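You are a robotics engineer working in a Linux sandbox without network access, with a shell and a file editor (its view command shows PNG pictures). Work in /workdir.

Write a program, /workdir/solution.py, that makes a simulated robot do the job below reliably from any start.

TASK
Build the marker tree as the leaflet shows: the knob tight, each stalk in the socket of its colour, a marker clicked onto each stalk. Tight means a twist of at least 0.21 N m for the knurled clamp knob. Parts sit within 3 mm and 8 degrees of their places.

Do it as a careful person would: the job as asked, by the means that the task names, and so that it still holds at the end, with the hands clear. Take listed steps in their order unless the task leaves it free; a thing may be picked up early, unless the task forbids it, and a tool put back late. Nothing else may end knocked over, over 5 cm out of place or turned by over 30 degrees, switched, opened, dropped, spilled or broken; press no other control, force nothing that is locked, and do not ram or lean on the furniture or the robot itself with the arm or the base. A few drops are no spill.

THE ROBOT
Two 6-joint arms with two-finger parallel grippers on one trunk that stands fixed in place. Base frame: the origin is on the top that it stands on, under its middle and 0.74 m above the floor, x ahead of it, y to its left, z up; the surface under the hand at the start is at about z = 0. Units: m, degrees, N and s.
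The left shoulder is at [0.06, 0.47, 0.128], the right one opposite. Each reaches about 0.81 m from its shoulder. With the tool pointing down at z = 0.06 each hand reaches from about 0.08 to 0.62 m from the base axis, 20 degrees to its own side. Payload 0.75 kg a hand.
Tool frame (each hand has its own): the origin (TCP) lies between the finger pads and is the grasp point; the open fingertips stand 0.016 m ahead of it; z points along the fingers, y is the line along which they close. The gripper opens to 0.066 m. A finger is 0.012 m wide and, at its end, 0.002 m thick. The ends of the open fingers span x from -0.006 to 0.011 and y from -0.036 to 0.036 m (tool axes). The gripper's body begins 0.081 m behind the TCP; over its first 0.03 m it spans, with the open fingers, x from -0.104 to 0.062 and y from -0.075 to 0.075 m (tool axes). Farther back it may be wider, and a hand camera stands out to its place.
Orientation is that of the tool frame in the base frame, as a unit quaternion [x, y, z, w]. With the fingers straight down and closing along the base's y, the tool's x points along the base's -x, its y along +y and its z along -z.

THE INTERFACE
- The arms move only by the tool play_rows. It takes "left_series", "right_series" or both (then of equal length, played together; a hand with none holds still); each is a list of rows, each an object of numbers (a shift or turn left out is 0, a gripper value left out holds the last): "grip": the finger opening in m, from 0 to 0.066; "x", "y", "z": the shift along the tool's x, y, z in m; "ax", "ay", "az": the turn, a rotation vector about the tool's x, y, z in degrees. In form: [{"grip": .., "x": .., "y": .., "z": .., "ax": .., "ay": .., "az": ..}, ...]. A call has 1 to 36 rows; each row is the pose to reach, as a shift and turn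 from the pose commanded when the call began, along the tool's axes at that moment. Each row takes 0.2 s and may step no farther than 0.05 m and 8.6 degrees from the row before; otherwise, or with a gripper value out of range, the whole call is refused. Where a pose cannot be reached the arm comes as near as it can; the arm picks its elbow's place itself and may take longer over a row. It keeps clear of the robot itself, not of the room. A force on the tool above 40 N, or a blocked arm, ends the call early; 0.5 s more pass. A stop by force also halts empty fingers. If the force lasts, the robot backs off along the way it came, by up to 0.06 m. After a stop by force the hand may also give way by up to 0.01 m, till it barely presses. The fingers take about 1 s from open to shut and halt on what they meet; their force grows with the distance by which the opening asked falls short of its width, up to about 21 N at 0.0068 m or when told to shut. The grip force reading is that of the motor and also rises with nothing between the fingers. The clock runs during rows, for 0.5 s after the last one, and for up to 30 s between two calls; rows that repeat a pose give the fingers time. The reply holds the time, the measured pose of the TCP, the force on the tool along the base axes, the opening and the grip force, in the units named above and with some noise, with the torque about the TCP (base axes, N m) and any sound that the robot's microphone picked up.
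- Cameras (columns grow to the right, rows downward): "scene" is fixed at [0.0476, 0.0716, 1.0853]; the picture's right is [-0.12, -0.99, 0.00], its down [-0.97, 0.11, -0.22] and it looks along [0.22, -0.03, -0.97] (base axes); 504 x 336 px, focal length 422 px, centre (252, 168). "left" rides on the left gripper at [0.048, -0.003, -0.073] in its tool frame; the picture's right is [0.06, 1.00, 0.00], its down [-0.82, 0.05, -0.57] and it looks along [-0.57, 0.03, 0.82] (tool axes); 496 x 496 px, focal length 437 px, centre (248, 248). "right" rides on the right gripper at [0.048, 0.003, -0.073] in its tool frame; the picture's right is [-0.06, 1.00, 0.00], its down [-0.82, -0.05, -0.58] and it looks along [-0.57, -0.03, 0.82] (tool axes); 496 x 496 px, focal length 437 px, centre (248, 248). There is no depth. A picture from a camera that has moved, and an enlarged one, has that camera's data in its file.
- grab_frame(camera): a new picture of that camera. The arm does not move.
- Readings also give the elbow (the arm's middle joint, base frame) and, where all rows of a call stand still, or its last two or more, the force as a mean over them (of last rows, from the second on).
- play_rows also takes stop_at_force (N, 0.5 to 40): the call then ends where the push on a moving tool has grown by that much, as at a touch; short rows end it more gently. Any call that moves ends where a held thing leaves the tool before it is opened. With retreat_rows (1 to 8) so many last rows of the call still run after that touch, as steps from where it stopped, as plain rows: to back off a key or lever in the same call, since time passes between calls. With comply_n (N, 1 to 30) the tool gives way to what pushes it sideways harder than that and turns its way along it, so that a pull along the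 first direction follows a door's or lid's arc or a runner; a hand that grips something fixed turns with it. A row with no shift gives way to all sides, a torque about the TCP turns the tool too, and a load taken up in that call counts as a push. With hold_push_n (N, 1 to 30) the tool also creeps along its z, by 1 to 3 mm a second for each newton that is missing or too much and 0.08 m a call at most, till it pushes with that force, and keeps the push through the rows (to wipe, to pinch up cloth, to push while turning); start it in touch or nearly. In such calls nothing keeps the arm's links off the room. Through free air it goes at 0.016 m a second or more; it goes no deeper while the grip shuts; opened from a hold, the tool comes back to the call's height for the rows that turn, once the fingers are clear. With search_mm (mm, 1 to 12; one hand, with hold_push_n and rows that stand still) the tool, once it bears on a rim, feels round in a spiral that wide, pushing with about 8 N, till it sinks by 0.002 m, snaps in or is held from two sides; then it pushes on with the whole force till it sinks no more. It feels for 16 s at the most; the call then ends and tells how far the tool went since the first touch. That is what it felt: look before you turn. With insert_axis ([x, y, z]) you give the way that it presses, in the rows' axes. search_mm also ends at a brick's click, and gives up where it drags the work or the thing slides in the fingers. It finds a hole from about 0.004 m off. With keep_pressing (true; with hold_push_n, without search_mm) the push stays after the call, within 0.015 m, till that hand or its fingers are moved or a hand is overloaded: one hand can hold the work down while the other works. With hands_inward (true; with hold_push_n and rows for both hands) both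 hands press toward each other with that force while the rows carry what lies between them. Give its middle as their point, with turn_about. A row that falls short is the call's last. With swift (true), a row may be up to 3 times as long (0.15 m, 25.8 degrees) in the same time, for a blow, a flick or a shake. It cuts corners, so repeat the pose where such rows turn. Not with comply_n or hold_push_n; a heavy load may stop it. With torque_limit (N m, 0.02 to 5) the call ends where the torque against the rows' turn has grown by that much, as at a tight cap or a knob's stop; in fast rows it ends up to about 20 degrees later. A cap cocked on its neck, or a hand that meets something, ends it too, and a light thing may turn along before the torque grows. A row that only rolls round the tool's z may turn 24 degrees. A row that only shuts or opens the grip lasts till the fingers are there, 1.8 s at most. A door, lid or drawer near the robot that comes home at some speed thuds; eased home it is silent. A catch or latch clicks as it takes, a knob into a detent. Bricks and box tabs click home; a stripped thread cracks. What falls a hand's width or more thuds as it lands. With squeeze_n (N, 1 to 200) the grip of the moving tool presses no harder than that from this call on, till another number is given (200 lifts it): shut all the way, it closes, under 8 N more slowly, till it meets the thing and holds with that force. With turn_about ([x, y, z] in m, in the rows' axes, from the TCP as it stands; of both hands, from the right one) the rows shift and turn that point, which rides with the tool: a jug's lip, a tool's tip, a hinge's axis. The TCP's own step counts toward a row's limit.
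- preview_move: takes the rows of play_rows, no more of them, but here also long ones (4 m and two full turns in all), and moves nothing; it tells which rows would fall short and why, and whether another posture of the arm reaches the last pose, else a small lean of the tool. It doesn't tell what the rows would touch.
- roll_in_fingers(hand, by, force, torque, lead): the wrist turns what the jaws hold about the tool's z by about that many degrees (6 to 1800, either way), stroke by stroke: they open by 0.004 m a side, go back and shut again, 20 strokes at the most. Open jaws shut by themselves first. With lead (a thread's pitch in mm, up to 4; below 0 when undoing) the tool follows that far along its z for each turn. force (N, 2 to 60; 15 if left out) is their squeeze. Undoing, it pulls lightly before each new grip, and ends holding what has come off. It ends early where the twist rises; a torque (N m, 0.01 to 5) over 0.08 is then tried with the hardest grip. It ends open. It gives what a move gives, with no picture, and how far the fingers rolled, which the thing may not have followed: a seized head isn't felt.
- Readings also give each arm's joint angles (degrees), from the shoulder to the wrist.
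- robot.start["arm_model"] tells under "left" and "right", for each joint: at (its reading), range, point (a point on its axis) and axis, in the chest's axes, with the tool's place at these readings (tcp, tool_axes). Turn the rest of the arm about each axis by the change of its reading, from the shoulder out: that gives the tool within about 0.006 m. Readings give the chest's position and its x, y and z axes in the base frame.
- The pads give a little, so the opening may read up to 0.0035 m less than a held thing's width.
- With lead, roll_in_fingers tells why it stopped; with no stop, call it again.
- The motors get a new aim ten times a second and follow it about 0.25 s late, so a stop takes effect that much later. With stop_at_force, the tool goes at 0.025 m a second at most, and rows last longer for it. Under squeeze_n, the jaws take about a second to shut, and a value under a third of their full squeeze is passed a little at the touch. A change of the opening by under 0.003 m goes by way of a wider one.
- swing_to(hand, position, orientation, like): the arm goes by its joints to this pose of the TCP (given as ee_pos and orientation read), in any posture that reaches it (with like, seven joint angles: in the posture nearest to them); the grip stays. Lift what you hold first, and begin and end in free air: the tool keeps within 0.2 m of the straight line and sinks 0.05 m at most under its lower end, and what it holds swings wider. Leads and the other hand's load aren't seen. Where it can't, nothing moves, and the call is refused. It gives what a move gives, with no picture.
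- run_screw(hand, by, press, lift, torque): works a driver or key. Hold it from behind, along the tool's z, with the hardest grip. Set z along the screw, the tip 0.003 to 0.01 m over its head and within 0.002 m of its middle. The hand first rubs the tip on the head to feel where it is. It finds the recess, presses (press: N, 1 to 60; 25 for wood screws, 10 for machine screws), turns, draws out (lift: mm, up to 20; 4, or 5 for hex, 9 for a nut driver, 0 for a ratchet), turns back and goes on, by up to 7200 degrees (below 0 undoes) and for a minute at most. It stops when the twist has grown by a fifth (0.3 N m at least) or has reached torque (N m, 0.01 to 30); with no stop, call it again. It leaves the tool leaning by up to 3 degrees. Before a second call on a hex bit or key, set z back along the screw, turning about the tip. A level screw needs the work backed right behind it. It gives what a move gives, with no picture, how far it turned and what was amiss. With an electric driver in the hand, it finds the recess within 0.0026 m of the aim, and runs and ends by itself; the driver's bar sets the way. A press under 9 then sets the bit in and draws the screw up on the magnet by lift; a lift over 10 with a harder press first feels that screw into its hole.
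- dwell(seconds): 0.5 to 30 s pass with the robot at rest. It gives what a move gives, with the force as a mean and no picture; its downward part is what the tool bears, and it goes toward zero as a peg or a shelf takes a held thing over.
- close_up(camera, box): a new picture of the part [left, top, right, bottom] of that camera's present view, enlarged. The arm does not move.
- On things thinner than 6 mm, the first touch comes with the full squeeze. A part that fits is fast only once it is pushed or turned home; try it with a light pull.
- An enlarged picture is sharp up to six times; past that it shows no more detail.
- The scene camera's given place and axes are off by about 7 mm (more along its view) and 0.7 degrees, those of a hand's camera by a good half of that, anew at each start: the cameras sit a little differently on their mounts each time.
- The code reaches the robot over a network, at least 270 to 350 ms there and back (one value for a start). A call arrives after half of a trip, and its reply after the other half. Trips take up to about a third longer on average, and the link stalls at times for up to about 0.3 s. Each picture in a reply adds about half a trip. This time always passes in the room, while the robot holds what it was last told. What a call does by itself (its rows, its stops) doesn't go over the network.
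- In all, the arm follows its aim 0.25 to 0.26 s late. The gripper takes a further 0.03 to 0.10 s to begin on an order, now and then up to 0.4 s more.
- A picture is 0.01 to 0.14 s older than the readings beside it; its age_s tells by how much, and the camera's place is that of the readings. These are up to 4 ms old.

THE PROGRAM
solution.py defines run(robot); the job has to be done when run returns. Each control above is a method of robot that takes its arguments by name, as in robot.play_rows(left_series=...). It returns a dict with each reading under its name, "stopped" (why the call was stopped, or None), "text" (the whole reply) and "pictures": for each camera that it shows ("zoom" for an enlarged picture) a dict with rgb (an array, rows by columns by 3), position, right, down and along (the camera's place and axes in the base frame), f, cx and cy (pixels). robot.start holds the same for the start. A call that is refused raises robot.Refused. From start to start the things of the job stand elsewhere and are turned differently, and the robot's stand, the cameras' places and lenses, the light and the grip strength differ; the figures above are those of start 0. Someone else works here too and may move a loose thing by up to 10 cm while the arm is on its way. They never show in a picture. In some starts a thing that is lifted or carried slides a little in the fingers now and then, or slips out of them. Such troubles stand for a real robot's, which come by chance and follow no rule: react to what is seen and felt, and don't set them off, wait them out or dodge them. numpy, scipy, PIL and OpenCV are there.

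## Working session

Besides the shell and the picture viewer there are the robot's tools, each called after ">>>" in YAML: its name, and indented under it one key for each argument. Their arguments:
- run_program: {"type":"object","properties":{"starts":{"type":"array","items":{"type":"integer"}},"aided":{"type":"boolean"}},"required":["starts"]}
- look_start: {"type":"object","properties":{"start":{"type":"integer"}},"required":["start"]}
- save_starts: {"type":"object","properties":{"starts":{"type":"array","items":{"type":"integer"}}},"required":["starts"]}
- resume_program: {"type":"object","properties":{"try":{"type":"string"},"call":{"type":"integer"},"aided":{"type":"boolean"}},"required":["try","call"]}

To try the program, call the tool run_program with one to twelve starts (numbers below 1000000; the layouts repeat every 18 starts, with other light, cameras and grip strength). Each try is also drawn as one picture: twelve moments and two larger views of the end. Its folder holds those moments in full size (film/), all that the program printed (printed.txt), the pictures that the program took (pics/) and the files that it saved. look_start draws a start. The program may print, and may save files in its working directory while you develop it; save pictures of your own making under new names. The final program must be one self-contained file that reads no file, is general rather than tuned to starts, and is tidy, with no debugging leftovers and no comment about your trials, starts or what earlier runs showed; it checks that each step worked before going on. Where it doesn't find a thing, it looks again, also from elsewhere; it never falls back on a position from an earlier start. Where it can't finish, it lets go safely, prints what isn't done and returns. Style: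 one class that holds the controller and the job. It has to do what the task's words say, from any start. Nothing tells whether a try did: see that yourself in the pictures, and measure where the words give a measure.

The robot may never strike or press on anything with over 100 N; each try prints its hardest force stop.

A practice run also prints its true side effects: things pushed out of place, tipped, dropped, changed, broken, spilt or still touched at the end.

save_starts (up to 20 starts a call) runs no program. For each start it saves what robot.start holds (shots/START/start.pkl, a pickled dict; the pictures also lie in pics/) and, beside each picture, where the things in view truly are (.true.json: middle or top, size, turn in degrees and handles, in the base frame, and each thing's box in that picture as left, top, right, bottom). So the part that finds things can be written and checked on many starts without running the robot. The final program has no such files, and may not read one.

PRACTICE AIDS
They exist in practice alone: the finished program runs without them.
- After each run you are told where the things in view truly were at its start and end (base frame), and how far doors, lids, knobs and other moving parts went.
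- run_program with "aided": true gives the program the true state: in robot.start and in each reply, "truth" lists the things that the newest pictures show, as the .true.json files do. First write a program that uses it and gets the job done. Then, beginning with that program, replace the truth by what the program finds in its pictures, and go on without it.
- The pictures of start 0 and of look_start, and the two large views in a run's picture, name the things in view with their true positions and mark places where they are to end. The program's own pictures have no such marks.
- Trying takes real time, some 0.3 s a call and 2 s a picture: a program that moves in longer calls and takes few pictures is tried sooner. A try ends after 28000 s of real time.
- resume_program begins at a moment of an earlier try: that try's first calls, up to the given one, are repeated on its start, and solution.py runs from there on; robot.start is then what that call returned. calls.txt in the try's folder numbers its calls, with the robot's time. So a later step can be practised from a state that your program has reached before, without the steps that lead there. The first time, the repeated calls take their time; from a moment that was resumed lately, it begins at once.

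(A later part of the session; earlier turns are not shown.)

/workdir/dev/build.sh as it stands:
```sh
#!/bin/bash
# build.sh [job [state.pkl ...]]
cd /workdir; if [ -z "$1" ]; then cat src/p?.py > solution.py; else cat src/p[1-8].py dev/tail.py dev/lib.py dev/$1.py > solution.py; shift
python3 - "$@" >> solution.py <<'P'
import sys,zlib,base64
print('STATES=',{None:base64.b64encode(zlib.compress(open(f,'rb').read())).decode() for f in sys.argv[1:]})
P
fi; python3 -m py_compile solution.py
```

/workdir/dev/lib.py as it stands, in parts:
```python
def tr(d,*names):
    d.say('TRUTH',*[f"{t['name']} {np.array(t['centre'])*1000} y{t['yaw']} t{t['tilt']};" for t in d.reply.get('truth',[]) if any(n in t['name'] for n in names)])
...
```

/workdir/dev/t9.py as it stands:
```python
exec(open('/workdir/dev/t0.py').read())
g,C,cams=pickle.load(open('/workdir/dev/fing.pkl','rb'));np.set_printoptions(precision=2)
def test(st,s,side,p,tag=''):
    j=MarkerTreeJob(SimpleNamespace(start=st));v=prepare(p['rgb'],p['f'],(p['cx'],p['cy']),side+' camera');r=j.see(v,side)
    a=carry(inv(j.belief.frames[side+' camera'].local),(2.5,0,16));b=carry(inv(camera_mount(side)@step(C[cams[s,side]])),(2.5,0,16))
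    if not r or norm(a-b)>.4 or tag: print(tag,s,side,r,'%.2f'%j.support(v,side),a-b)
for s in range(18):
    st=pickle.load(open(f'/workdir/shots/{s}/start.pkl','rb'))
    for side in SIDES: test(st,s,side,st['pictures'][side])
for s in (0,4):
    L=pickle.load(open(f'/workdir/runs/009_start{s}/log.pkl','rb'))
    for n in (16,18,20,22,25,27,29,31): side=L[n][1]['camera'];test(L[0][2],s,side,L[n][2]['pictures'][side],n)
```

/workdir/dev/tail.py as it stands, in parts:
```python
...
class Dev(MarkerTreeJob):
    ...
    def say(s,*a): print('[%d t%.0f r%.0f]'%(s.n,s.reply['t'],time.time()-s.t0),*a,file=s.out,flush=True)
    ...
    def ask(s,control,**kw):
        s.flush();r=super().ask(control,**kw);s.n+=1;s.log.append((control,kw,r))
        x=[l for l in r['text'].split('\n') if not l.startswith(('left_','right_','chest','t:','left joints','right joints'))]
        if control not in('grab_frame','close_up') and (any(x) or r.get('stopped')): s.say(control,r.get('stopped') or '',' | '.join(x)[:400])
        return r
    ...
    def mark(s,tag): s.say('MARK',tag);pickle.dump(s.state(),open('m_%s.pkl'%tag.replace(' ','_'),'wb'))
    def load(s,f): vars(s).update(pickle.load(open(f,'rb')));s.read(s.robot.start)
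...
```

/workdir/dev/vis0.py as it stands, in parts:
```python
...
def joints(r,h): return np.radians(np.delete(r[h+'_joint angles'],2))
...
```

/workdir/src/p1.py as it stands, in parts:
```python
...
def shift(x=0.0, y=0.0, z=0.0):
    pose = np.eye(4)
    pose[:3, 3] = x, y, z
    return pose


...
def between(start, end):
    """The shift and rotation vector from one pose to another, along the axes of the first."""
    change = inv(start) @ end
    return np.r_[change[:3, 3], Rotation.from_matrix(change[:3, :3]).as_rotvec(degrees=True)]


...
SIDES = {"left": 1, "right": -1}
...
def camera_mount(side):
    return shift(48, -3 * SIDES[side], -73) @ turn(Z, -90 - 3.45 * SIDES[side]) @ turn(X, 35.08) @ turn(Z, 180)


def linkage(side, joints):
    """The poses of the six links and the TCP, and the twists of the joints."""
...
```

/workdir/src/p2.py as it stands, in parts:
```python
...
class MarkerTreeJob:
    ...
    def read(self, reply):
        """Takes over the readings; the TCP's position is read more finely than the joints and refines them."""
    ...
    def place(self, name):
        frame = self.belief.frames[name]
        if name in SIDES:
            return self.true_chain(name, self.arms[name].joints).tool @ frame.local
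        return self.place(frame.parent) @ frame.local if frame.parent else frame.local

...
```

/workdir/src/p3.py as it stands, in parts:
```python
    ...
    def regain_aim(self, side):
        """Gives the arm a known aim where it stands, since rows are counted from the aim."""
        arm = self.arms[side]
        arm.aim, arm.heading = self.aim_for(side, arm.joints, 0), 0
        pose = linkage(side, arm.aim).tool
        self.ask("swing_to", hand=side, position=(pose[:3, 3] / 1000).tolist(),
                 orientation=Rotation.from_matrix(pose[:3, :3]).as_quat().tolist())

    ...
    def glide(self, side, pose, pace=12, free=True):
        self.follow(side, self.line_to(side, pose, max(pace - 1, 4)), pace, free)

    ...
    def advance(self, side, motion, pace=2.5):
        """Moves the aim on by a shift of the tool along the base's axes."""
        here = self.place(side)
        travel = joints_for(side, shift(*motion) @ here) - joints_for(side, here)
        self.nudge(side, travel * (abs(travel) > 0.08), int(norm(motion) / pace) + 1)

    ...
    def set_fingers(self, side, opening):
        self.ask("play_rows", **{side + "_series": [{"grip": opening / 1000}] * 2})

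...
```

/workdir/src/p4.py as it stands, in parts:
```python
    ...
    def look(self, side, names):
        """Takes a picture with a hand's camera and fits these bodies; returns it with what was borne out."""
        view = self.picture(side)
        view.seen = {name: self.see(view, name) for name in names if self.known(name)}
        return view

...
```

```bash
cd /workdir; export OMP_NUM_THREADS=1 OPENBLAS_NUM_THREADS=1; echo $PYTHONPATH; grep -v ' move ' runs/010_start2/dev.txt | cut -c1-150 | head -60; python3 dev/t9.py
```

```text
[1 t173 r2] TRUTH thick washer [373. 285.   5.] y5.0 t0;
[3 t176 r7] TRUTH thick washer [373. 285.   5.] y5.0 t0;
[3 t176 r7] open 25.8 [375.2 289.8  18.3]
[4 t179 r13] open 25.8
[6 t181 r17] TRUTH thick washer [372. 286.   6.] y5.0 t0;
[6 t181 r17] open 25.8 [374.3 290.2  19.6]
[8 t183 r22] TRUTH thick washer [371. 286.  10.] y5.0 t0;
[8 t183 r22] open 25.8 [373.5 290.6  23.7]
[10 t185 r28] TRUTH thick washer [371. 286.  21.] y5.0 t0;
[10 t185 r28] open 25.8 [374.  290.6  34.4]
[12 t190 r34] again [-0.1  0.1  0.2]
[14 t192 r39] TRUTH thick washer [373. 285.   5.] y5.0 t0;
[14 t192 r39] open 25.8 [375.1 290.1  18.6]
[15 t195 r45] open 25.8
[17 t196 r48] TRUTH thick washer [373. 286.   7.] y5.0 t0;
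[17 t196 r48] open 25.8 [374.7 290.3  21.4]
[19 t198 r54] TRUTH thick washer [373. 285.  12.] y5.0 t0;
[19 t198 r54] open 25.8 [375.2 290.1  25.8]
[21 t201 r60] TRUTH thick washer [372. 286.  21.] y5.0 t0;
[21 t201 r60] open 25.8 [374.4 290.7  34.8]
[23 t205 r70] again [0.5 0.  0.3]
[25 t207 r74] TRUTH thick washer [373. 284.   5.] y5.0 t0;
[25 t207 r74] open 25.8 [375.4 289.2  18.7]
[26 t211 r79] open 25.8
[28 t212 r83] TRUTH thick washer [372. 285.   7.] y5.0 t0;
[28 t212 r83] open 25.8 [374.9 289.3  20.9]
[30 t214 r88] TRUTH thick washer [372. 285.  11.] y5.0 t0;
[30 t214 r88] open 25.8 [374.1 289.7  24.8]
[32 t217 r93] TRUTH thick washer [372. 286.  21.] y5.0 t1;
[32 t217 r93] open 25.8 [374.3 290.   34.8]
[34 t221 r100] again [ 2.  -1.5  0.2]
[36 t223 r104] TRUTH thick washer [375. 284.   5.] y5.0 t0;
[36 t223 r104] open 25.8 [377.8 288.3  18.4]
[37 t226 r109] open 25.8
[39 t228 r114] TRUTH thick washer [375. 284.   6.] y5.0 t0;
[39 t228 r114] open 25.8 [377.9 288.4  20.4]
[41 t230 r118] TRUTH thick washer [374. 285.  10.] y5.0 t0;
[41 t230 r118] open 25.8 [376.7 289.2  24.2]
[43 t232 r124] TRUTH thick washer [372. 286.  19.] y5.0 t0;
[43 t232 r124] open 25.8 [375.  289.9  33.3]
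[45 t237 r130] again [-2.   1.1  1.9]
[45 t237 r130] left offsets [ 0.1 -0.3  0.6 -2.8  0.7 -4.1] sag [ 0.    0.   -0.22  0.13 -0.18  0.  ] cam [-0.4  2.2 -0.2  0.4 -0.6 -0. ] lag [-0.06  
[45 t237 r130] right offsets [ 0.7 -0.4  0.1 -1.1 -1.9  6.3] sag [ 0.    0.07 -0.   -0.02  0.18  0.  ] cam [-0.1 -2.6  3.3  0.4 -0.1 -0.1] lag [ 0.03 
[45 t237 r130] foot:[225.5 -30.9   0.8] cross:[225.5 -30.9  49.6] washer:[374.  290.1  -0.4] knob:[440.1 108.2  -0.1] rack:[ 246.2 -268.3   -0.3] leaf
16 0 right True 1.00 [-0.03 -0.04 -0.24]
18 0 right True 0.99 [-0.03 -0.05 -0.24]
20 0 right True 0.99 [-0.02 -0.05 -0.25]
22 0 right True 0.99 [ 0.03 -0.11 -0.08]
25 0 left True 0.90 [ 0.01 -0.06 -0.21]
27 0 left True 0.90 [ 0.03 -0.07 -0.21]
29 0 left True 0.99 [ 0.02 -0.08 -0.21]
31 0 left True 0.99 [ 0.02 -0.07 -0.23]
16 4 right True 0.90 [ 0.13  0.27 -0.66]
18 4 right True 0.99 [-0.07 -0.01 -0.34]
20 4 right True 1.00 [-0.01 -0.03 -0.34]
22 4 right True 0.98 [-0.04 -0.02 -0.29]
25 4 left True 0.86 [-0.05 -0.02 -0.37]
27 4 left True 1.00 [ 0.05 -0.13 -0.36]
29 4 left True 0.90 [-0.02 -0.15 -0.29]
31 4 left True 0.95 [-0.01 -0.15 -0.32]
```

```bash
cd /workdir; cat > dev/j3.py <<'E'
def job(d):
    side='left';arm=d.arms[side];T=d.place(side)
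    for k,dz in enumerate((0,0,0,0)):
        d.set_fingers(side,0);d.say('open',arm.opening,d.place(side)[:3,3])
        d.glide(side,shift(z=28)@d.place(side),6,False);d.say('open',arm.opening,d.place(side)[:3,3]);d.look(side,[]);tr(d,'washer')
        if arm.opening<10: d.set_fingers(side,48)
        d.glide(side,shift(z=dz)@T);d.set_fingers(side,48);d.say('again',d.place(side)[:3,3]-T[:3,3])
E
bash dev/build.sh j3 runs/009_start2/s072.pkl
```

```text
(no output)
```

>>> resume_program:
  try: "009_start2"
  call: 72
  aided: true

```text
start 2: the program ran to its end; ended at 197 s after 12 calls; force stops 0; side effects: none; picture: runs/011_start2/film.png
truly, at the start (base frame, m): marker foot middle [0.221, -0.033, 0.038], turned -91.0 degrees; marker cross middle [0.182, 0.232, 0.011], turned 34.0 degrees; thick washer middle [0.373, 0.285, 0.005], turned 5.0 degrees; marker stalk middle [0.264, -0.303, 0.04], turned -105.0 degrees; marker stalk middle [0.291, -0.202, 0.07], turned -105.0 degrees; marker stalk middle [0.25, -0.353, 0.06], turned -105.0 degrees; marker stalk middle [0.278, -0.252, 0.05], turned -105.0 degrees; knurled clamp knob middle [0.436, 0.103, 0.008], turned 33.0 degrees; reflecting marker middle [0.224, -0.126, 0.016], turned 90.0 degrees; reflecting marker middle [0.332, -0.011, 0.016], turned 33.0 degrees; reflecting marker middle [0.384, -0.41, 0.016], turned -37.0 degrees; reflecting marker middle [0.46, -0.106, 0.016], turned 50.0 degrees; marker rack middle [0.239, -0.269, 0.01], turned -105.0 degrees; pencil middle [0.645, 0.475, 0.004], turned -78.0 degrees; tape measure middle [0.625, -0.475, 0.033], turned -70.0 degrees; leaflet middle [0.604, 0.097, 0.133], turned -91.0 degrees
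truly, at the end (base frame, m): marker foot middle [0.221, -0.033, 0.038], turned -91.0 degrees; marker cross middle [0.217, -0.026, 0.061], turned 90.0 degrees; thick washer middle [0.372, 0.283, 0.005], turned 6.0 degrees; marker stalk middle [0.264, -0.303, 0.04], turned -105.0 degrees; marker stalk middle [0.291, -0.202, 0.07], turned -105.0 degrees; marker stalk middle [0.25, -0.353, 0.06], turned -105.0 degrees; marker stalk middle [0.278, -0.252, 0.05], turned -105.0 degrees; knurled clamp knob middle [0.436, 0.103, 0.008], turned 33.0 degrees; reflecting marker middle [0.224, -0.126, 0.016], turned 90.0 degrees; reflecting marker middle [0.332, -0.011, 0.016], turned 33.0 degrees; reflecting marker middle [0.384, -0.41, 0.016], turned -37.0 degrees; reflecting marker middle [0.46, -0.106, 0.016], turned 50.0 degrees; leaflet middle [0.604, 0.097, 0.133], turned -91.0 degrees; pencil middle [0.645, 0.475, 0.004], turned -78.0 degrees; marker rack middle [0.239, -0.269, 0.01], turned -105.0 degrees
Traceback (most recent call last):
  File "solution.py", line 1261, in run
    try: job(d)
         ~~~^^^
  File "solution.py", line 1287, in job
    d.glide(side,shift(z=28)@d.place(side),6,False);d.say('open',arm.opening,d.place(side)[:3,3]);d.look(side,[]);tr(d,'washer')
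    ~~~~~~~^^^^^^^^^^^^^^^^^^^^^^^^^^^^^^^^^^^^^^^^
  File "solution.py", line 880, in glide
    self.follow(side, self.line_to(side, pose, max(pace - 1, 4)), pace, free)
    ~~~~~~~~~~~^^^^^^^^^^^^^^^^^^^^^^^^^^^^^^^^^^^^^^^^^^^^^^^^^^^^^^^^^^^^^^
  File "solution.py", line 1253, in follow
    a=s.arms[side];q0=a.joints;lag=a.lag.copy();super().follow(side,w,pace,free)
                                                ~~~~~~~~~~~~~~^^^^^^^^^^^^^^^^^^
  File "solution.py", line 856, in follow
    self.play(side, aims + aims[-1:] * 2 + [self.aim_for(side, goal, 0)])
    ~~~~~~~~~^^^^^^^^^^^^^^^^^^^^^^^^^^^^^^^^^^^^^^^^^^^^^^^^^^^^^^^^^^^^
  File "solution.py", line 834, in play
    raise Failed("the arm was stopped: " + stopped)
<run_path>.Failed: the arm was stopped: stopped in row 10 (left hand): the held thing left the tool; the commanded pose is now the measured one
```

```bash
cd /workdir; grep -v ' move ' runs/011_start2/dev.txt | cut -c1-250 | head -20
```

```text
[1 t175 r2] open 25.8 [375.4 289.8  18.2]
[2 t178 r8] open 25.8 [374.9 290.3  46.2]
[3 t178 r10] TRUTH thick washer [372. 286.  32.] y6.0 t0;
[5 t183 r17] again [ 0.4 -0.7  1. ]
[6 t184 r20] open 25.8 [376.2 289.2  19.3]
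[7 t187 r25] open 25.8 [376.1 290.   47.2]
[8 t187 r26] TRUTH thick washer [374. 285.  32.] y6.0 t0;
[10 t192 r33] again [-0.4  0.8  0.9]
[11 t194 r36] open 25.8 [375.8 289.1  19.3]
[12 t196 r41] play_rows stopped in row 10 (left hand): the held thing left the tool; the commanded pose is now the measured one stopped in row 10 (left hand): the held thing left the tool; the commanded pose is now the measured one
[12 t196 r41] Traceback (most recent call last):
  File "solution.py", line 1261, in run
    try: job(d)
         ~~~^^^
  File "solution.py", line 1287, in job
    d.glide(side,shift(z=28)@d.place(side),6,False);d.say('open',arm.opening,d.place(side)[:3,3]);d.look(side,[]);tr(d,'washer')
    ~~~~~~~^^^^^^^^^^^^^^^^^^^^^^^^^^^^^^^^^^^^^^^^
  File "solution.py", line 880, in glide
    self.follow(side, self.line_to(side, pose, max(pace - 1, 4)), pace, free)
    ~~~~~~~~~~~^^^^^^^^^^^^^^^^^^^^^^^^^^^^^^^^^^^^^^^^^^^^^^^^^^^^^^^^^^^^^^
```

```bash
cd /workdir; cat > dev/j3.py <<'E'
def job(d):
    side='left';arm=d.arms[side]
    for k in range(4):
        r=d.ask('roll_in_fingers',hand=side,by=720,lead=1.25,torque=0.3);d.say(d.place(side)[:3,3],between(np.eye(4),d.place(side))[3:],arm.opening,r['left_ft_torque'],list(r))
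        d.look(side,['cross']);tr(d,'knob','foot','cross')
E
bash dev/build.sh j3 runs/009_start0/m_knob_on.pkl
```

```text
(no output)
```

>>> resume_program:
  try: "009_start0"
  call: 137
  aided: true

```text
start 0: the program ran to its end; ended at 311 s after 8 calls; force stops 0; side effects: none; picture: runs/012_start0/film.png
truly, at the start (base frame, m): marker foot middle [0.244, -0.057, 0.038], turned 165.0 degrees; marker cross middle [0.182, 0.268, 0.011], turned 111.0 degrees; thick washer middle [0.368, -0.015, 0.005], turned 161.0 degrees; marker stalk middle [0.394, -0.346, 0.04], turned -64.0 degrees; marker stalk middle [0.35, -0.252, 0.07], turned -64.0 degrees; marker stalk middle [0.417, -0.393, 0.06], turned -64.0 degrees; marker stalk middle [0.372, -0.299, 0.05], turned -64.0 degrees; knurled clamp knob middle [0.399, 0.044, 0.008], turned 118.0 degrees; reflecting marker middle [0.268, -0.174, 0.016], turned 120.0 degrees; reflecting marker middle [0.329, -0.172, 0.016], turned 153.0 degrees; reflecting marker middle [0.433, -0.114, 0.016], turned 125.0 degrees; reflecting marker middle [0.227, -0.249, 0.016], turned 24.0 degrees; marker rack middle [0.354, -0.336, 0.01], turned -64.0 degrees; pencil middle [0.645, 0.375, 0.004], turned -78.0 degrees
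truly, at the end (base frame, m): marker foot middle [0.244, -0.057, 0.038], turned 165.0 degrees; marker cross middle [0.251, -0.054, 0.061], turned -17.0 degrees; thick washer middle [0.243, -0.056, 0.065], turned 146.0 degrees; marker stalk middle [0.394, -0.346, 0.04], turned -64.0 degrees; marker stalk middle [0.35, -0.252, 0.07], turned -64.0 degrees; marker stalk middle [0.417, -0.393, 0.06], turned -64.0 degrees; marker stalk middle [0.372, -0.299, 0.05], turned -64.0 degrees; knurled clamp knob middle [0.244, -0.057, 0.083], turned -57.0 degrees; reflecting marker middle [0.329, -0.172, 0.016], turned 153.0 degrees; reflecting marker middle [0.433, -0.114, 0.016], turned 125.0 degrees; reflecting marker middle [0.227, -0.249, 0.016], turned 24.0 degrees; marker rack middle [0.354, -0.336, 0.01], turned -64.0 degrees; leaflet middle [0.581, -0.06, 0.133], turned -92.0 degrees
```

```bash
cd /workdir; grep -v ' move ' runs/012_start0/dev.txt | cut -c1-600 | head -20
```

```text
[1 t298 r18] roll_in_fingers the force on the tool changed by as much as was asked; the commanded pose is now the measured one stopped: the force on the tool changed by as much as was asked; the commanded pose is now the measured one | fingers rolled: 160.0 | strokes: 2
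[1 t298 r18] [256.6 -52.1 134.5] [-178.3   23.4    0. ] 66.0 [-0.08, -0.1, 0.09] ['stopped', 'text', 't', 'left_ee_pos', 'left_orientation', 'left_force', 'left_ft_torque', 'left_gripper_width', 'left_grip_force', 'left_joint angles', 'left_elbow', 'right_ee_pos', 'right_orientation', 'right_force', 'right_ft_torque', 'right_gripper_width', 'right_grip_force', 'right_joint angles', 'right_elbow', 'chest position', 'chest axes', 'fingers rolled', 'strokes', 'truth', 'pictures']
[2 t298 r20]   see l cross True sup 0.81 chi 1 [-0.5 -0.  -0.3  0.1 -0.1  0. ] [257.  -52.8  50.1]
[2 t298 r20] TRUTH marker foot [244. -57.  38.] y165.0 t0; marker cross [251. -54.  61.] y-17.0 t0; knurled clamp knob [244. -57.  83.] y-57.0 t0;
[3 t303 r23] roll_in_fingers the jaws are shut, and hold nothing fingers rolled: 0.0 | strokes: 0 | stopped: the jaws are shut, and hold nothing
[3 t303 r23] [256.5 -53.4 138.5] [178.  -24.    0.4] 0.0 [0.09, 0.02, 0.07] ['stopped', 'text', 't', 'left_ee_pos', 'left_orientation', 'left_force', 'left_mean force', 'left_ft_torque', 'left_gripper_width', 'left_grip_force', 'left_joint angles', 'left_elbow', 'right_ee_pos', 'right_orientation', 'right_force', 'right_mean force', 'right_ft_torque', 'right_gripper_width', 'right_grip_force', 'right_joint angles', 'right_elbow', 'chest position', 'chest axes', 'fingers rolled', 'strokes', 'truth', 'pictures']
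[4 t303 r24]   see l cross True sup 0.74 chi 3 [-0.2  0.1  0.   0.1  0.  -0. ] [257.  -52.8  50.1]
[4 t303 r24] TRUTH marker foot [244. -57.  38.] y165.0 t0; marker cross [251. -54.  61.] y-17.0 t0; knurled clamp knob [244. -57.  83.] y-57.0 t0;
[5 t307 r26] roll_in_fingers the jaws are shut, and hold nothing fingers rolled: 0.0 | strokes: 0 | stopped: the jaws are shut, and hold nothing
[5 t307 r26] [256.7 -53.3 138.5] [178.  -23.9   0.4] 0.0 [0.12, 0.04, 0.02] ['stopped', 'text', 't', 'left_ee_pos', 'left_orientation', 'left_force', 'left_mean force', 'left_ft_torque', 'left_gripper_width', 'left_grip_force', 'left_joint angles', 'left_elbow', 'right_ee_pos', 'right_orientation', 'right_force', 'right_mean force', 'right_ft_torque', 'right_gripper_width', 'right_grip_force', 'right_joint angles', 'right_elbow', 'chest position', 'chest axes', 'fingers rolled', 'strokes', 'truth', 'pictures']
[6 t307 r27]   see l cross True sup 0.77 chi 0 [-0.1  0.1 -0.   0.1  0.  -0. ] [257.  -52.8  50.1]
[6 t307 r27] TRUTH marker foot [244. -57.  38.] y165.0 t0; marker cross [251. -54.  61.] y-17.0 t0; knurled clamp knob [244. -57.  83.] y-57.0 t0;
[7 t310 r29] roll_in_fingers the jaws are shut, and hold nothing fingers rolled: 0.0 | strokes: 0 | stopped: the jaws are shut, and hold nothing
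[7 t310 r29] [256.8 -53.2 138.6] [177.9 -23.9   0.4] 0.0 [0.08, 0.01, 0.01] ['stopped', 'text', 't', 'left_ee_pos', 'left_orientation', 'left_force', 'left_mean force', 'left_ft_torque', 'left_gripper_width', 'left_grip_force', 'left_joint angles', 'left_elbow', 'right_ee_pos', 'right_orientation', 'right_force', 'right_mean force', 'right_ft_torque', 'right_gripper_width', 'right_grip_force', 'right_joint angles', 'right_elbow', 'chest position', 'chest axes', 'fingers rolled', 'strokes', 'truth', 'pictures']
[8 t310 r30]   see l cross True sup 0.77 chi 0 [-0. -0. -0.  0.  0. -0.] [257.  -52.8  50.1]
[8 t310 r30] TRUTH marker foot [244. -57.  38.] y165.0 t0; marker cross [251. -54.  61.] y-17.0 t0; knurled clamp knob [244. -57.  83.] y-57.0 t0;
[8 t310 r31] left offsets [-0.  -1.7  1.5 -1.2 -2.8  2.2] sag [ 0.    0.12 -0.18  0.21 -0.03  0.  ] cam [-1.9  2.   1.8  0.1 -0.   0. ] lag [ 0.    0.17  0.03 -0.02 -0.09 -0.07 -0.03 -0.26 -0.52 -0.1  -0.31 -0.02]
[8 t310 r31] right offsets [-0.1  1.5 -1.7 -2.  -0.6  2.9] sag [ 0.   -0.06 -0.06  0.11 -0.07  0.  ] cam [-0.9  0.4 -6.   0.3 -0.3 -0.2] lag [ 0.01  0.04  0.09  0.02 -0.02 -0.04  0.02 -0.09 -0.   -0.06 -0.01 -0.03]
[8 t310 r31] foot:[257.1 -52.8   0.9] cross:[257.  -52.8  50.1] washer:[256.7 -52.7  59.7] knob:[255.1 -53.1 119.1] rack:[ 371.1 -333.    -0.2] leaflet:[497.4 -48.6  10.7] red:[ 412.1 -341.8    5.9] yellow:[ 389.2 -295.1    5.9] blue:[ 435.  -388.5    5.8] green:[ 366.3 -248.5    5.9] first marker:[ 282.7 -171.1   -0.1] second marker:[ 242.5 -246.6   -0.6] third marker:[ 449.3 -108.8   -0.1] fourth marker:[ 344.6 -168.9    0.1]
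```

```bash
cd /workdir; cat > dev/j3.py <<'E'
def roll(d,side,deg,pace=20,down=0,**kw):
    arm=d.arms[side];n=int(abs(deg)/pace)+1;T=linkage(side,arm.aim).tool
    rows=[dict(az=deg*(i+1)/n) for i in range(n)]
    r=d.ask('play_rows',**{side+'_series':rows},**kw)
    if r['stopped']: d.regain_aim(side)
    else: arm.aim=arm.aim-SIDES[side]*deg*np.eye(6)[5]
    d.say('roll',deg,'q-a',np.array2string(arm.joints-arm.aim,precision=2),'q6 %.1f'%arm.joints[5],d.place(side)[:3,3],'open %.1f'%arm.opening,r[side+'_ft_torque'],r[side+'_force'])
    return r['stopped']
def job(d):
    side='left';arm=d.arms[side]
    d.advance(side,-1.5*Z)
    roll(d,side,140,torque_limit=0.15);d.look(side,[]);tr(d,'knob','foot')
    for k in range(9):
        d.set_fingers(side,42);roll(d,side,arm.joints[5]-140,23);d.set_fingers(side,0)
        d.advance(side,-1*Z)
        s=roll(d,side,280,12,torque_limit=0.15);d.look(side,[]);tr(d,'knob','foot')
        if s: break
    d.mark('snug')
E
bash dev/build.sh j3 runs/009_start0/m_knob_on.pkl
```

```text
(no output)
```

>>> resume_program:
  try: "009_start0"
  call: 137
  aided: true

```text
start 0: the program ran to its end; ended at 372 s after 46 calls; force stops 0; side effects: mt knob is still touched; picture: runs/013_start0/film.png
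truly, at the start (base frame, m): marker foot middle [0.244, -0.057, 0.038], turned 165.0 degrees; marker cross middle [0.182, 0.268, 0.011], turned 111.0 degrees; thick washer middle [0.368, -0.015, 0.005], turned 161.0 degrees; marker stalk middle [0.394, -0.346, 0.04], turned -64.0 degrees; marker stalk middle [0.35, -0.252, 0.07], turned -64.0 degrees; marker stalk middle [0.417, -0.393, 0.06], turned -64.0 degrees; marker stalk middle [0.372, -0.299, 0.05], turned -64.0 degrees; knurled clamp knob middle [0.399, 0.044, 0.008], turned 118.0 degrees; reflecting marker middle [0.268, -0.174, 0.016], turned 120.0 degrees; reflecting marker middle [0.329, -0.172, 0.016], turned 153.0 degrees; reflecting marker middle [0.433, -0.114, 0.016], turned 125.0 degrees; reflecting marker middle [0.227, -0.249, 0.016], turned 24.0 degrees; marker rack middle [0.354, -0.336, 0.01], turned -64.0 degrees; pencil middle [0.645, 0.375, 0.004], turned -78.0 degrees
truly, at the end (base frame, m): marker foot middle [0.246, -0.054, 0.038], turned 168.0 degrees; marker cross middle [0.253, -0.052, 0.061], turned -14.0 degrees; thick washer middle [0.245, -0.054, 0.064], turned 149.0 degrees; marker stalk middle [0.394, -0.346, 0.04], turned -64.0 degrees; marker stalk middle [0.35, -0.252, 0.07], turned -64.0 degrees; marker stalk middle [0.417, -0.393, 0.06], turned -64.0 degrees; marker stalk middle [0.372, -0.299, 0.05], turned -64.0 degrees; knurled clamp knob middle [0.246, -0.054, 0.077], turned 48.0 degrees; reflecting marker middle [0.268, -0.174, 0.016], turned 120.0 degrees; reflecting marker middle [0.329, -0.172, 0.016], turned 153.0 degrees; reflecting marker middle [0.433, -0.114, 0.016], turned 125.0 degrees; reflecting marker middle [0.227, -0.249, 0.016], turned 24.0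 degrees; marker rack middle [0.354, -0.336, 0.01], turned -64.0 degrees; leaflet middle [0.581, -0.06, 0.133], turned -92.0 degrees
```

```bash
cd /workdir; grep -v ' move ' runs/013_start0/dev.txt | cut -c1-200 | head -50
```

```text
[2 t270 r7] roll 140 q-a [-0.04  1.34  0.25 -0.08 -0.57  0.55] q6 -133.2 [258.9 -52.6  94.6] open 28.2 [0.27, 0.03, 0.13] [1.3, -7.6, -0.2]
[3 t270 r9] TRUTH marker foot [244. -56.  38.] y165.0 t0; knurled clamp knob [244. -56.  83.] y-37.0 t0;
[5 t276 r14] roll -273.4 q-a [-0.04  1.28  0.61  0.12 -0.08 -0.85] q6 138.8 [256.5 -50.4  93.4] open 42.1 [-0.1, -0.01, -0.07] [-1.2, 5.1, -1.7]
[8 t285 r31] roll 280 q-a [-0.07  1.22  0.74  0.01  0.2   0.65] q6 -139.7 [256.7 -48.7  92.4] open 28.3 [-0.16, 0.08, 0.17] [-3.3, 6.7, -0.2]
[9 t285 r33] TRUTH marker foot [246. -54.  38.] y168.0 t0; knurled clamp knob [246. -54.  82.] y47.0 t0;
[11 t291 r39] roll -280.1 q-a [-0.06  1.18  0.84 -0.09 -0.38 -0.85] q6 138.9 [257.4 -50.4  92.3] open 42.3 [0.06, -0.01, -0.08] [2.4, -5.1, 0.7]
[14 t300 r54] roll 280 q-a [-0.33  1.32  0.56 -0.08 -0.51  0.75] q6 -139.5 [260.4 -50.6  91.4] open 28.3 [0.12, 0.06, 0.1] [1.3, -3.1, -0.2]
[15 t300 r55] TRUTH marker foot [246. -54.  38.] y168.0 t0; knurled clamp knob [246. -54.  81.] y132.0 t0;
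[17 t306 r62] roll -280.2 q-a [-0.25  1.29  0.76  0.02 -0.1  -0.85] q6 139.1 [258.5 -49.1  90.7] open 42.4 [0.09, 0.01, -0.1] [2.1, -3.0, 0.4]
[20 t315 r78] roll 280 q-a [-0.22  1.19  0.89  0.03 -0.31  0.55] q6 -139.5 [258.4 -49.4  90. ] open 29.0 [-0.03, 0.1, 0.15] [-0.5, -1.7, -0.1]
[21 t315 r79] TRUTH marker foot [246. -54.  38.] y168.0 t0; knurled clamp knob [246. -54.  80.] y-147.0 t0;
[23 t320 r85] roll -279.6 q-a [-0.15  1.16  0.96  0.01 -0.31 -0.85] q6 138.7 [257.7 -49.5  89.9] open 42.0 [0.1, 0.01, -0.09] [1.5, -2.5, -0.3]
[26 t329 r101] roll 280 q-a [-0.22  1.23  0.8  -0.11 -0.36  0.75] q6 -139.7 [259.  -49.7  89.2] open 28.3 [-0.01, 0.08, 0.13] [2.2, -6.4, 0.2]
[27 t329 r103] TRUTH marker foot [246. -54.  38.] y168.0 t0; knurled clamp knob [246. -54.  79.] y-67.0 t0;
[29 t335 r110] roll -280.4 q-a [-0.2   1.2   1.02 -0.01 -0.32 -0.75] q6 139.2 [258.2 -49.2  88.3] open 42.4 [-0.14, -0.02, -0.06] [-0.5, 2.9, -1.7]
[32 t344 r131] roll 280 q-a [-0.16  1.38  0.65 -0.29 -0.32  0.45] q6 -139.6 [259.2 -50.   87.6] open 28.3 [0.05, 0.03, 0.1] [2.7, -6.9, 2.6]
[33 t344 r133] TRUTH marker foot [246. -54.  38.] y168.0 t0; knurled clamp knob [246. -54.  78.] y14.0 t0;
[35 t351 r142] roll -280.0 q-a [-0.15  1.32  0.87  0.01 -0.22 -0.55] q6 139.4 [257.7 -49.5  87.1] open 42.3 [-0.03, 0.0, -0.12] [3.0, -4.4, 0.0]
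[38 t360 r164] roll 280 q-a [-0.18  1.23  0.97 -0.2  -0.58  0.75] q6 -139.3 [259.1 -49.9  86.5] open 29.0 [0.03, 0.04, 0.12] [4.6, -11.8, 2.0]
[39 t360 r166] TRUTH marker foot [246. -54.  38.] y168.0 t0; knurled clamp knob [246. -54.  77.] y96.0 t0;
[41 t366 r172] roll -279.9 q-a [-0.19  1.2   0.74 -0.   -0.19 -0.65] q6 139.2 [258.3 -49.7  87.9] open 42.0 [-0.04, 0.02, -0.07] [1.7, -3.2, 0.3]
[44 t371 r182] play_rows stopped in row 5 (left hand): the torque grew by the amount asked; the commanded pose is now the measured one stopped in row 5 (left hand): the torque grew by the amount asked
[45 t372 r185] roll 280 q-a [ 0.05  1.55  0.44 -0.05  0.02  0.03] q6 94.5 [259.2 -49.6  87.7] open 28.6 [-0.08, 0.03, -0.22] [1.3, -1.1, 1.1]
[46 t372 r186] TRUTH marker foot [246. -54.  38.] y168.0 t0; knurled clamp knob [246. -54.  77.] y48.0 t0;
[46 t372 r186] MARK snug
[46 t372 r186] left offsets [-0.  -1.7  1.5 -1.2 -2.8  2.3] sag [ 0.    0.12 -0.18  0.22 -0.06  0.  ] cam [-1.9  2.   1.8  0.1 -0.   0. ] lag [ 0.    0.17  0.03 -0.02 -0.09 -0.07 -0.03 -0.26 -0.52 -0.
[46 t372 r186] right offsets [-0.1  1.5 -1.7 -2.  -0.6  2.9] sag [ 0.   -0.06 -0.06  0.11 -0.07  0.  ] cam [-0.9  0.4 -6.   0.3 -0.3 -0.2] lag [ 0.01  0.04  0.09  0.02 -0.02 -0.04  0.02 -0.09 -0.   -0
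[46 t372 r186] foot:[257.1 -52.8   0.9] cross:[257.  -52.9  50.1] washer:[256.7 -52.7  59.7] knob:[260.8 -48.5  68.2] rack:[ 371.1 -333.    -0.2] leaflet:[497.4 -48.6  10.7] red:[ 412.1 -341.8    5.8]
```

```bash
cd /workdir; python3 - <<'E'
s=open('/workdir/dev/j3.py').read();i=s.index('def job(d)')
open('/workdir/dev/lib.py','a').write(s[:i])
E
cat > dev/j3.py <<'E'
def job(d):
    side='left';arm=d.arms[side]
    for k in range(14):
        roll(d,side,2 if k<8 else 5)
        if k%2: d.look(side,[]);tr(d,'knob','foot')
    d.set_fingers(side,42);roll(d,side,5);d.set_fingers(side,0)
    for k in range(6):
        roll(d,side,-1.5)
    d.look(side,[]);tr(d,'knob','foot')
E
bash dev/build.sh j3 runs/013_start0/m_snug.pkl
```

```text
(no output)
```

>>> resume_program:
  try: "013_start0"
  call: 183
  aided: true

```text
start 0: the program ran to its end; ended at 405 s after 31 calls; force stops 0; side effects: mt knob is still touched; picture: runs/014_start0/film.png
truly, at the start (base frame, m): marker foot middle [0.244, -0.057, 0.038], turned 165.0 degrees; marker cross middle [0.182, 0.268, 0.011], turned 111.0 degrees; thick washer middle [0.368, -0.015, 0.005], turned 161.0 degrees; marker stalk middle [0.394, -0.346, 0.04], turned -64.0 degrees; marker stalk middle [0.35, -0.252, 0.07], turned -64.0 degrees; marker stalk middle [0.417, -0.393, 0.06], turned -64.0 degrees; marker stalk middle [0.372, -0.299, 0.05], turned -64.0 degrees; knurled clamp knob middle [0.399, 0.044, 0.008], turned 118.0 degrees; reflecting marker middle [0.268, -0.174, 0.016], turned 120.0 degrees; reflecting marker middle [0.329, -0.172, 0.016], turned 153.0 degrees; reflecting marker middle [0.433, -0.114, 0.016], turned 125.0 degrees; reflecting marker middle [0.227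, -0.249, 0.016], turned 24.0 degrees; marker rack middle [0.354, -0.336, 0.01], turned -64.0 degrees; pencil middle [0.645, 0.375, 0.004], turned -78.0 degrees
truly, at the end (base frame, m): marker foot middle [0.245, -0.053, 0.038], turned 166.0 degrees; marker cross middle [0.252, -0.051, 0.061], turned -16.0 degrees; thick washer middle [0.245, -0.053, 0.064], turned 147.0 degrees; marker stalk middle [0.394, -0.346, 0.04], turned -64.0 degrees; marker stalk middle [0.35, -0.252, 0.07], turned -64.0 degrees; marker stalk middle [0.417, -0.393, 0.06], turned -64.0 degrees; marker stalk middle [0.372, -0.299, 0.05], turned -64.0 degrees; knurled clamp knob middle [0.245, -0.053, 0.077], turned 40.0 degrees; reflecting marker middle [0.268, -0.174, 0.016], turned 120.0 degrees; reflecting marker middle [0.329, -0.172, 0.016], turned 153.0 degrees; reflecting marker middle [0.433, -0.114, 0.016], turned 125.0 degrees; reflecting marker middle [0.227, -0.249, 0.016], turned 24.0 degrees; marker rack middle [0.354, -0.336, 0.01], turned -64.0 degrees; leaflet middle [0.581, -0.06, 0.133], turned -92.0 degrees
```

```bash
cd /workdir; tail -2 runs/013_start0/calls.txt; grep -v ' move ' runs/014_start0/dev.txt | cut -c1-200 | head -50
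```

```text
182 371.7 s swing_to
183 372.1 s grab_frame
[1 t373 r2] roll 2 q-a [ 0.04  1.53  0.47 -0.05  0.01  0.93] q6 93.4 [259.3 -49.4  87.8] open 28.6 [0.26, 0.08, 0.37] [2.7, -7.5, 1.6]
[2 t374 r4] roll 2 q-a [ 0.04  1.53  0.46 -0.05 -0.    1.03] q6 91.5 [259.3 -49.5  87.8] open 28.8 [0.25, 0.05, 0.34] [2.3, -7.8, 0.8]
[3 t374 r6] TRUTH marker foot [246. -54.  38.] y168.0 t0; knurled clamp knob [246. -54.  77.] y46.0 t0;
[4 t376 r8] roll 2 q-a [ 0.03  1.36  0.81 -0.05 -0.31  1.13] q6 89.6 [259.4 -49.4  87.7] open 29.0 [0.14, 0.04, 0.4] [4.8, -12.3, 3.4]
[5 t378 r11] roll 2 q-a [-0.02  1.63  0.27  0.03  0.2   0.53] q6 87.0 [259.6 -49.3  87.9] open 29.0 [0.33, 0.1, 0.18] [1.0, -5.2, 1.7]
[6 t378 r12] TRUTH marker foot [246. -54.  38.] y167.0 t0; knurled clamp knob [246. -54.  77.] y45.0 t0;
[7 t380 r15] roll 2 q-a [-0.01  1.59  0.36  0.03  0.11  0.73] q6 85.2 [259.5 -49.3  87.8] open 29.0 [0.14, 0.06, 0.29] [3.1, -10.9, 2.9]
[8 t381 r17] roll 2 q-a [-0.02  1.56  0.43  0.03  0.01  0.83] q6 83.3 [259.6 -49.4  87.8] open 29.0 [0.21, 0.05, 0.29] [2.5, -7.9, 0.3]
[9 t381 r18] TRUTH marker foot [246. -54.  38.] y167.0 t0; knurled clamp knob [246. -54.  77.] y45.0 t0;
[10 t382 r21] roll 2 q-a [-0.02  1.56  0.43  0.03  0.01  0.73] q6 81.2 [259.6 -49.4  87.8] open 29.0 [0.14, 0.02, 0.29] [2.6, -7.6, 1.5]
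[11 t384 r24] roll 2 q-a [-0.02  1.28  0.97  0.03 -0.47  0.83] q6 79.3 [259.6 -49.3  87.6] open 29.0 [0.19, 0.1, 0.26] [4.5, -13.8, 3.9]
[12 t384 r25] TRUTH marker foot [246. -54.  38.] y167.0 t0; knurled clamp knob [246. -54.  77.] y45.0 t0;
[13 t385 r28] roll 5 q-a [-0.03  1.43  0.59  0.02 -0.18  0.63] q6 74.1 [259.8 -49.5  88.2] open 28.8 [-0.09, -0.03, 0.2] [-3.7, 9.6, -7.0]
[14 t386 r30] roll 5 q-a [-0.03  1.39  0.68 -0.08 -0.26  0.83] q6 69.3 [260.1 -49.4  88. ] open 28.3 [0.14, 0.1, 0.29] [3.4, -11.8, 4.4]
[15 t386 r32] TRUTH marker foot [246. -54.  38.] y167.0 t0; knurled clamp knob [246. -54.  77.] y45.0 t0;
[16 t388 r36] roll 5 q-a [-0.01  1.65  0.14  0.13  0.32  0.93] q6 64.4 [259.2 -49.4  88.3] open 28.3 [-0.19, -0.03, 0.43] [-4.9, 11.4, -6.6]
[17 t389 r38] roll 5 q-a [-0.    1.61  0.25  0.23  0.29  0.93] q6 59.4 [258.7 -49.4  88.2] open 28.3 [-0.02, -0.03, 0.5] [1.1, -4.5, 1.6]
[18 t389 r40] TRUTH marker foot [245. -53.  38.] y166.0 t0; knurled clamp knob [245. -53.  77.] y40.0 t0;
[19 t391 r44] roll 5 q-a [0.05 1.6  0.27 0.35 0.42 0.93] q6 54.4 [257.6 -49.2  88.2] open 28.6 [-0.03, -0.07, 0.43] [1.2, -4.6, 2.5]
[20 t392 r46] roll 5 q-a [0.17 1.52 0.44 0.23 0.48 1.13] q6 49.6 [256.6 -48.8  88.1] open 29.0 [-0.11, 0.04, 0.4] [0.0, -2.3, 2.6]
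[21 t392 r48] TRUTH marker foot [245. -53.  38.] y166.0 t0; knurled clamp knob [245. -53.  77.] y39.0 t0;
[23 t396 r53] roll 5 q-a [ 0.23  1.48  0.56  0.11 -0.17  0.13] q6 43.6 [257.1 -50.6  87.8] open 41.8 [0.08, -0.02, 0.04] [3.3, -9.2, 1.0]
[25 t398 r57] roll -1.5 q-a [ 0.16  1.48  0.53 -0.08  0.19 -0.97] q6 44.0 [258.  -49.   87.9] open 29.0 [0.15, 0.05, -0.32] [1.3, -3.9, -1.1]
[26 t400 r59] roll -1.5 q-a [ 0.14  1.48  0.54 -0.09  0.1  -0.77] q6 45.7 [258.3 -49.2  88. ] open 29.0 [0.05, 0.1, -0.32] [2.5, -4.5, -0.4]
[27 t401 r62] roll -1.5 q-a [ 0.16  1.47  0.52 -0.14  0.09 -1.07] q6 46.9 [258.4 -49.3  88.1] open 29.0 [0.06, 0.1, -0.27] [2.4, -4.6, -0.7]
[28 t402 r64] roll -1.5 q-a [ 0.13  1.47  0.54 -0.15  0.01 -0.77] q6 48.7 [258.8 -49.4  88.1] open 29.0 [0.11, 0.06, -0.3] [2.0, -5.4, 1.0]
[29 t403 r67] roll -1.5 q-a [ 0.09  1.41  0.65 -0.17 -0.11 -0.87] q6 50.1 [259.1 -49.3  88.1] open 29.0 [0.24, -0.08, -0.23] [5.9, -10.1, 2.2]
[30 t404 r69] roll -1.5 q-a [ 0.07  1.4   0.66 -0.07 -0.08 -0.97] q6 51.5 [258.9 -49.2  88.1] open 29.0 [0.01, 0.01, -0.24] [1.3, -1.2, -0.2]
[31 t404 r70] TRUTH marker foot [245. -53.  38.] y166.0 t0; knurled clamp knob [245. -53.  77.] y40.0 t0;
[31 t404 r71] left offsets [-0.  -1.7  1.5 -1.2 -2.8  2.3] sag [ 0.    0.12 -0.18  0.22 -0.06  0.  ] cam [-1.9  2.   1.8  0.1 -0.   0. ] lag [ 0.    0.17  0.03 -0.02 -0.09 -0.07 -0.03 -0.26 -0.52 -0.1
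[31 t404 r71] right offsets [-0.1  1.5 -1.7 -2.  -0.6  2.9] sag [ 0.   -0.06 -0.06  0.11 -0.07  0.  ] cam [-0.9  0.4 -6.   0.3 -0.3 -0.2] lag [ 0.01  0.04  0.09  0.02 -0.02 -0.04  0.02 -0.09 -0.   -0.
[31 t404 r71] foot:[257.1 -52.8   0.9] cross:[257.  -52.9  50.1] washer:[256.7 -52.7  59.7] knob:[260.9 -49.5  68.6] rack:[ 371.1 -333.    -0.2] leaflet:[497.4 -48.6  10.7] red:[ 412.1 -341.8    5.8] 
```

```bash
cd /workdir; export OMP_NUM_THREADS=1 OPENBLAS_NUM_THREADS=1; cat > dev/t14.py <<'E'
exec(open('/workdir/dev/t0.py').read())
np.set_printoptions(precision=2,floatmode='fixed',sign=' ')
L=pickle.load(open('/workdir/runs/009_start0/log.pkl','rb'));j=MarkerTreeJob(SimpleNamespace(start=L[0][2]))
for n,(c,kw,r) in enumerate(L):
    if 'left_ee_pos' in r: j.read(r);last=r
    for cam,p in r.get('pictures',{}).items():
        if cam=='left' and (n<60 or n>120):
            E=shift(*np.multiply(p['position'],1000));E[:3,:3]=Rotation.from_matrix(np.c_[p['right'],p['down'],p['along']]).as_matrix()
            print(n,between(linkage(cam,j.arms[cam].joints).tool@camera_mount(cam),E),'%.1f'%(r['t']-last['t']),p['position'],p['along'],p.get('age_s'))
E
python3 dev/t14.py
```

```text
0 [ 1.37  1.23  1.33 -0.11 -0.11 -0.02] 0.0 [ 0.35  0.47  0.28] [ 0.56  0.03 -0.83] 0.05Traceback (most recent call last):
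  File "/workdir/dev/t14.py", line 9, in <module>
    print(n,between(linkage(cam,j.arms[cam].joints).tool@camera_mount(cam),E),'%.1f'%(r['t']-last['t']),p['position'],p['along'],p.get('age_s'))
                                                                                      ~^^^^^
KeyError: 't'
```

```bash
cd /workdir; export OMP_NUM_THREADS=1 OPENBLAS_NUM_THREADS=1; sed -i "s/,'%.1f'%(r\['t'\]-last\['t'\]),p\['position'\],p\['along'\],/,p['position'].tolist() if n==25 else '',p['along'].tolist() if n==25 else '',/" dev/t14.py; python3 dev/t14.py
```

```text
0 [ 1.37  1.23  1.33 -0.11 -0.11 -0.02]   0.05
25 [ 1.74 -0.70 -0.51 -0.15 -0.08 -0.05] [0.222, 0.0876, 0.3278] [0.1262, -0.5597, -0.819] 0.026
27 [ 1.79  0.99  1.23 -0.03 -0.03 -0.07]   0.046
29 [ 0.58 -1.50 -0.52 -0.15 -0.07  0.02]   0.048
31 [ 1.99  0.12  0.53 -0.06 -0.06 -0.08]   0.04
33 [ 1.95 -1.49  2.35 -0.23 -0.09 -0.03]   0.033
37 [ 1.81 -0.55  0.22 -0.19 -0.11 -0.06]   0.052
39 [ 1.77 -0.59 -0.04 -0.08 -0.07 -0.07]   0.022
42 [ 1.68 -0.98  0.19 -0.24 -0.03  0.08]   0.047
45 [ 1.96 -0.57  0.22 -0.20 -0.04 -0.06]   0.047
47 [-1.57 -1.15 -0.14 -0.13  0.10  0.09]   0.045
49 [-1.41 -1.20  0.14 -0.05 -0.00  0.09]   0.037
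54 [-1.18 -0.97 -0.34 -0.03  0.09  0.05]   0.035
121 [ 1.71  0.19  0.65 -0.10 -0.11 -0.09]   0.049
123 [ 1.97 -0.51  0.37 -0.12 -0.03 -0.03]   0.031
125 [ 2.00 -0.34  0.52 -0.12 -0.10 -0.02]   0.039
134 [ 1.87 -0.31  0.34 -0.10 -0.08 -0.09]   0.021
137 [ 1.84 -0.39  0.33 -0.09 -0.07 -0.03]   0.021
```

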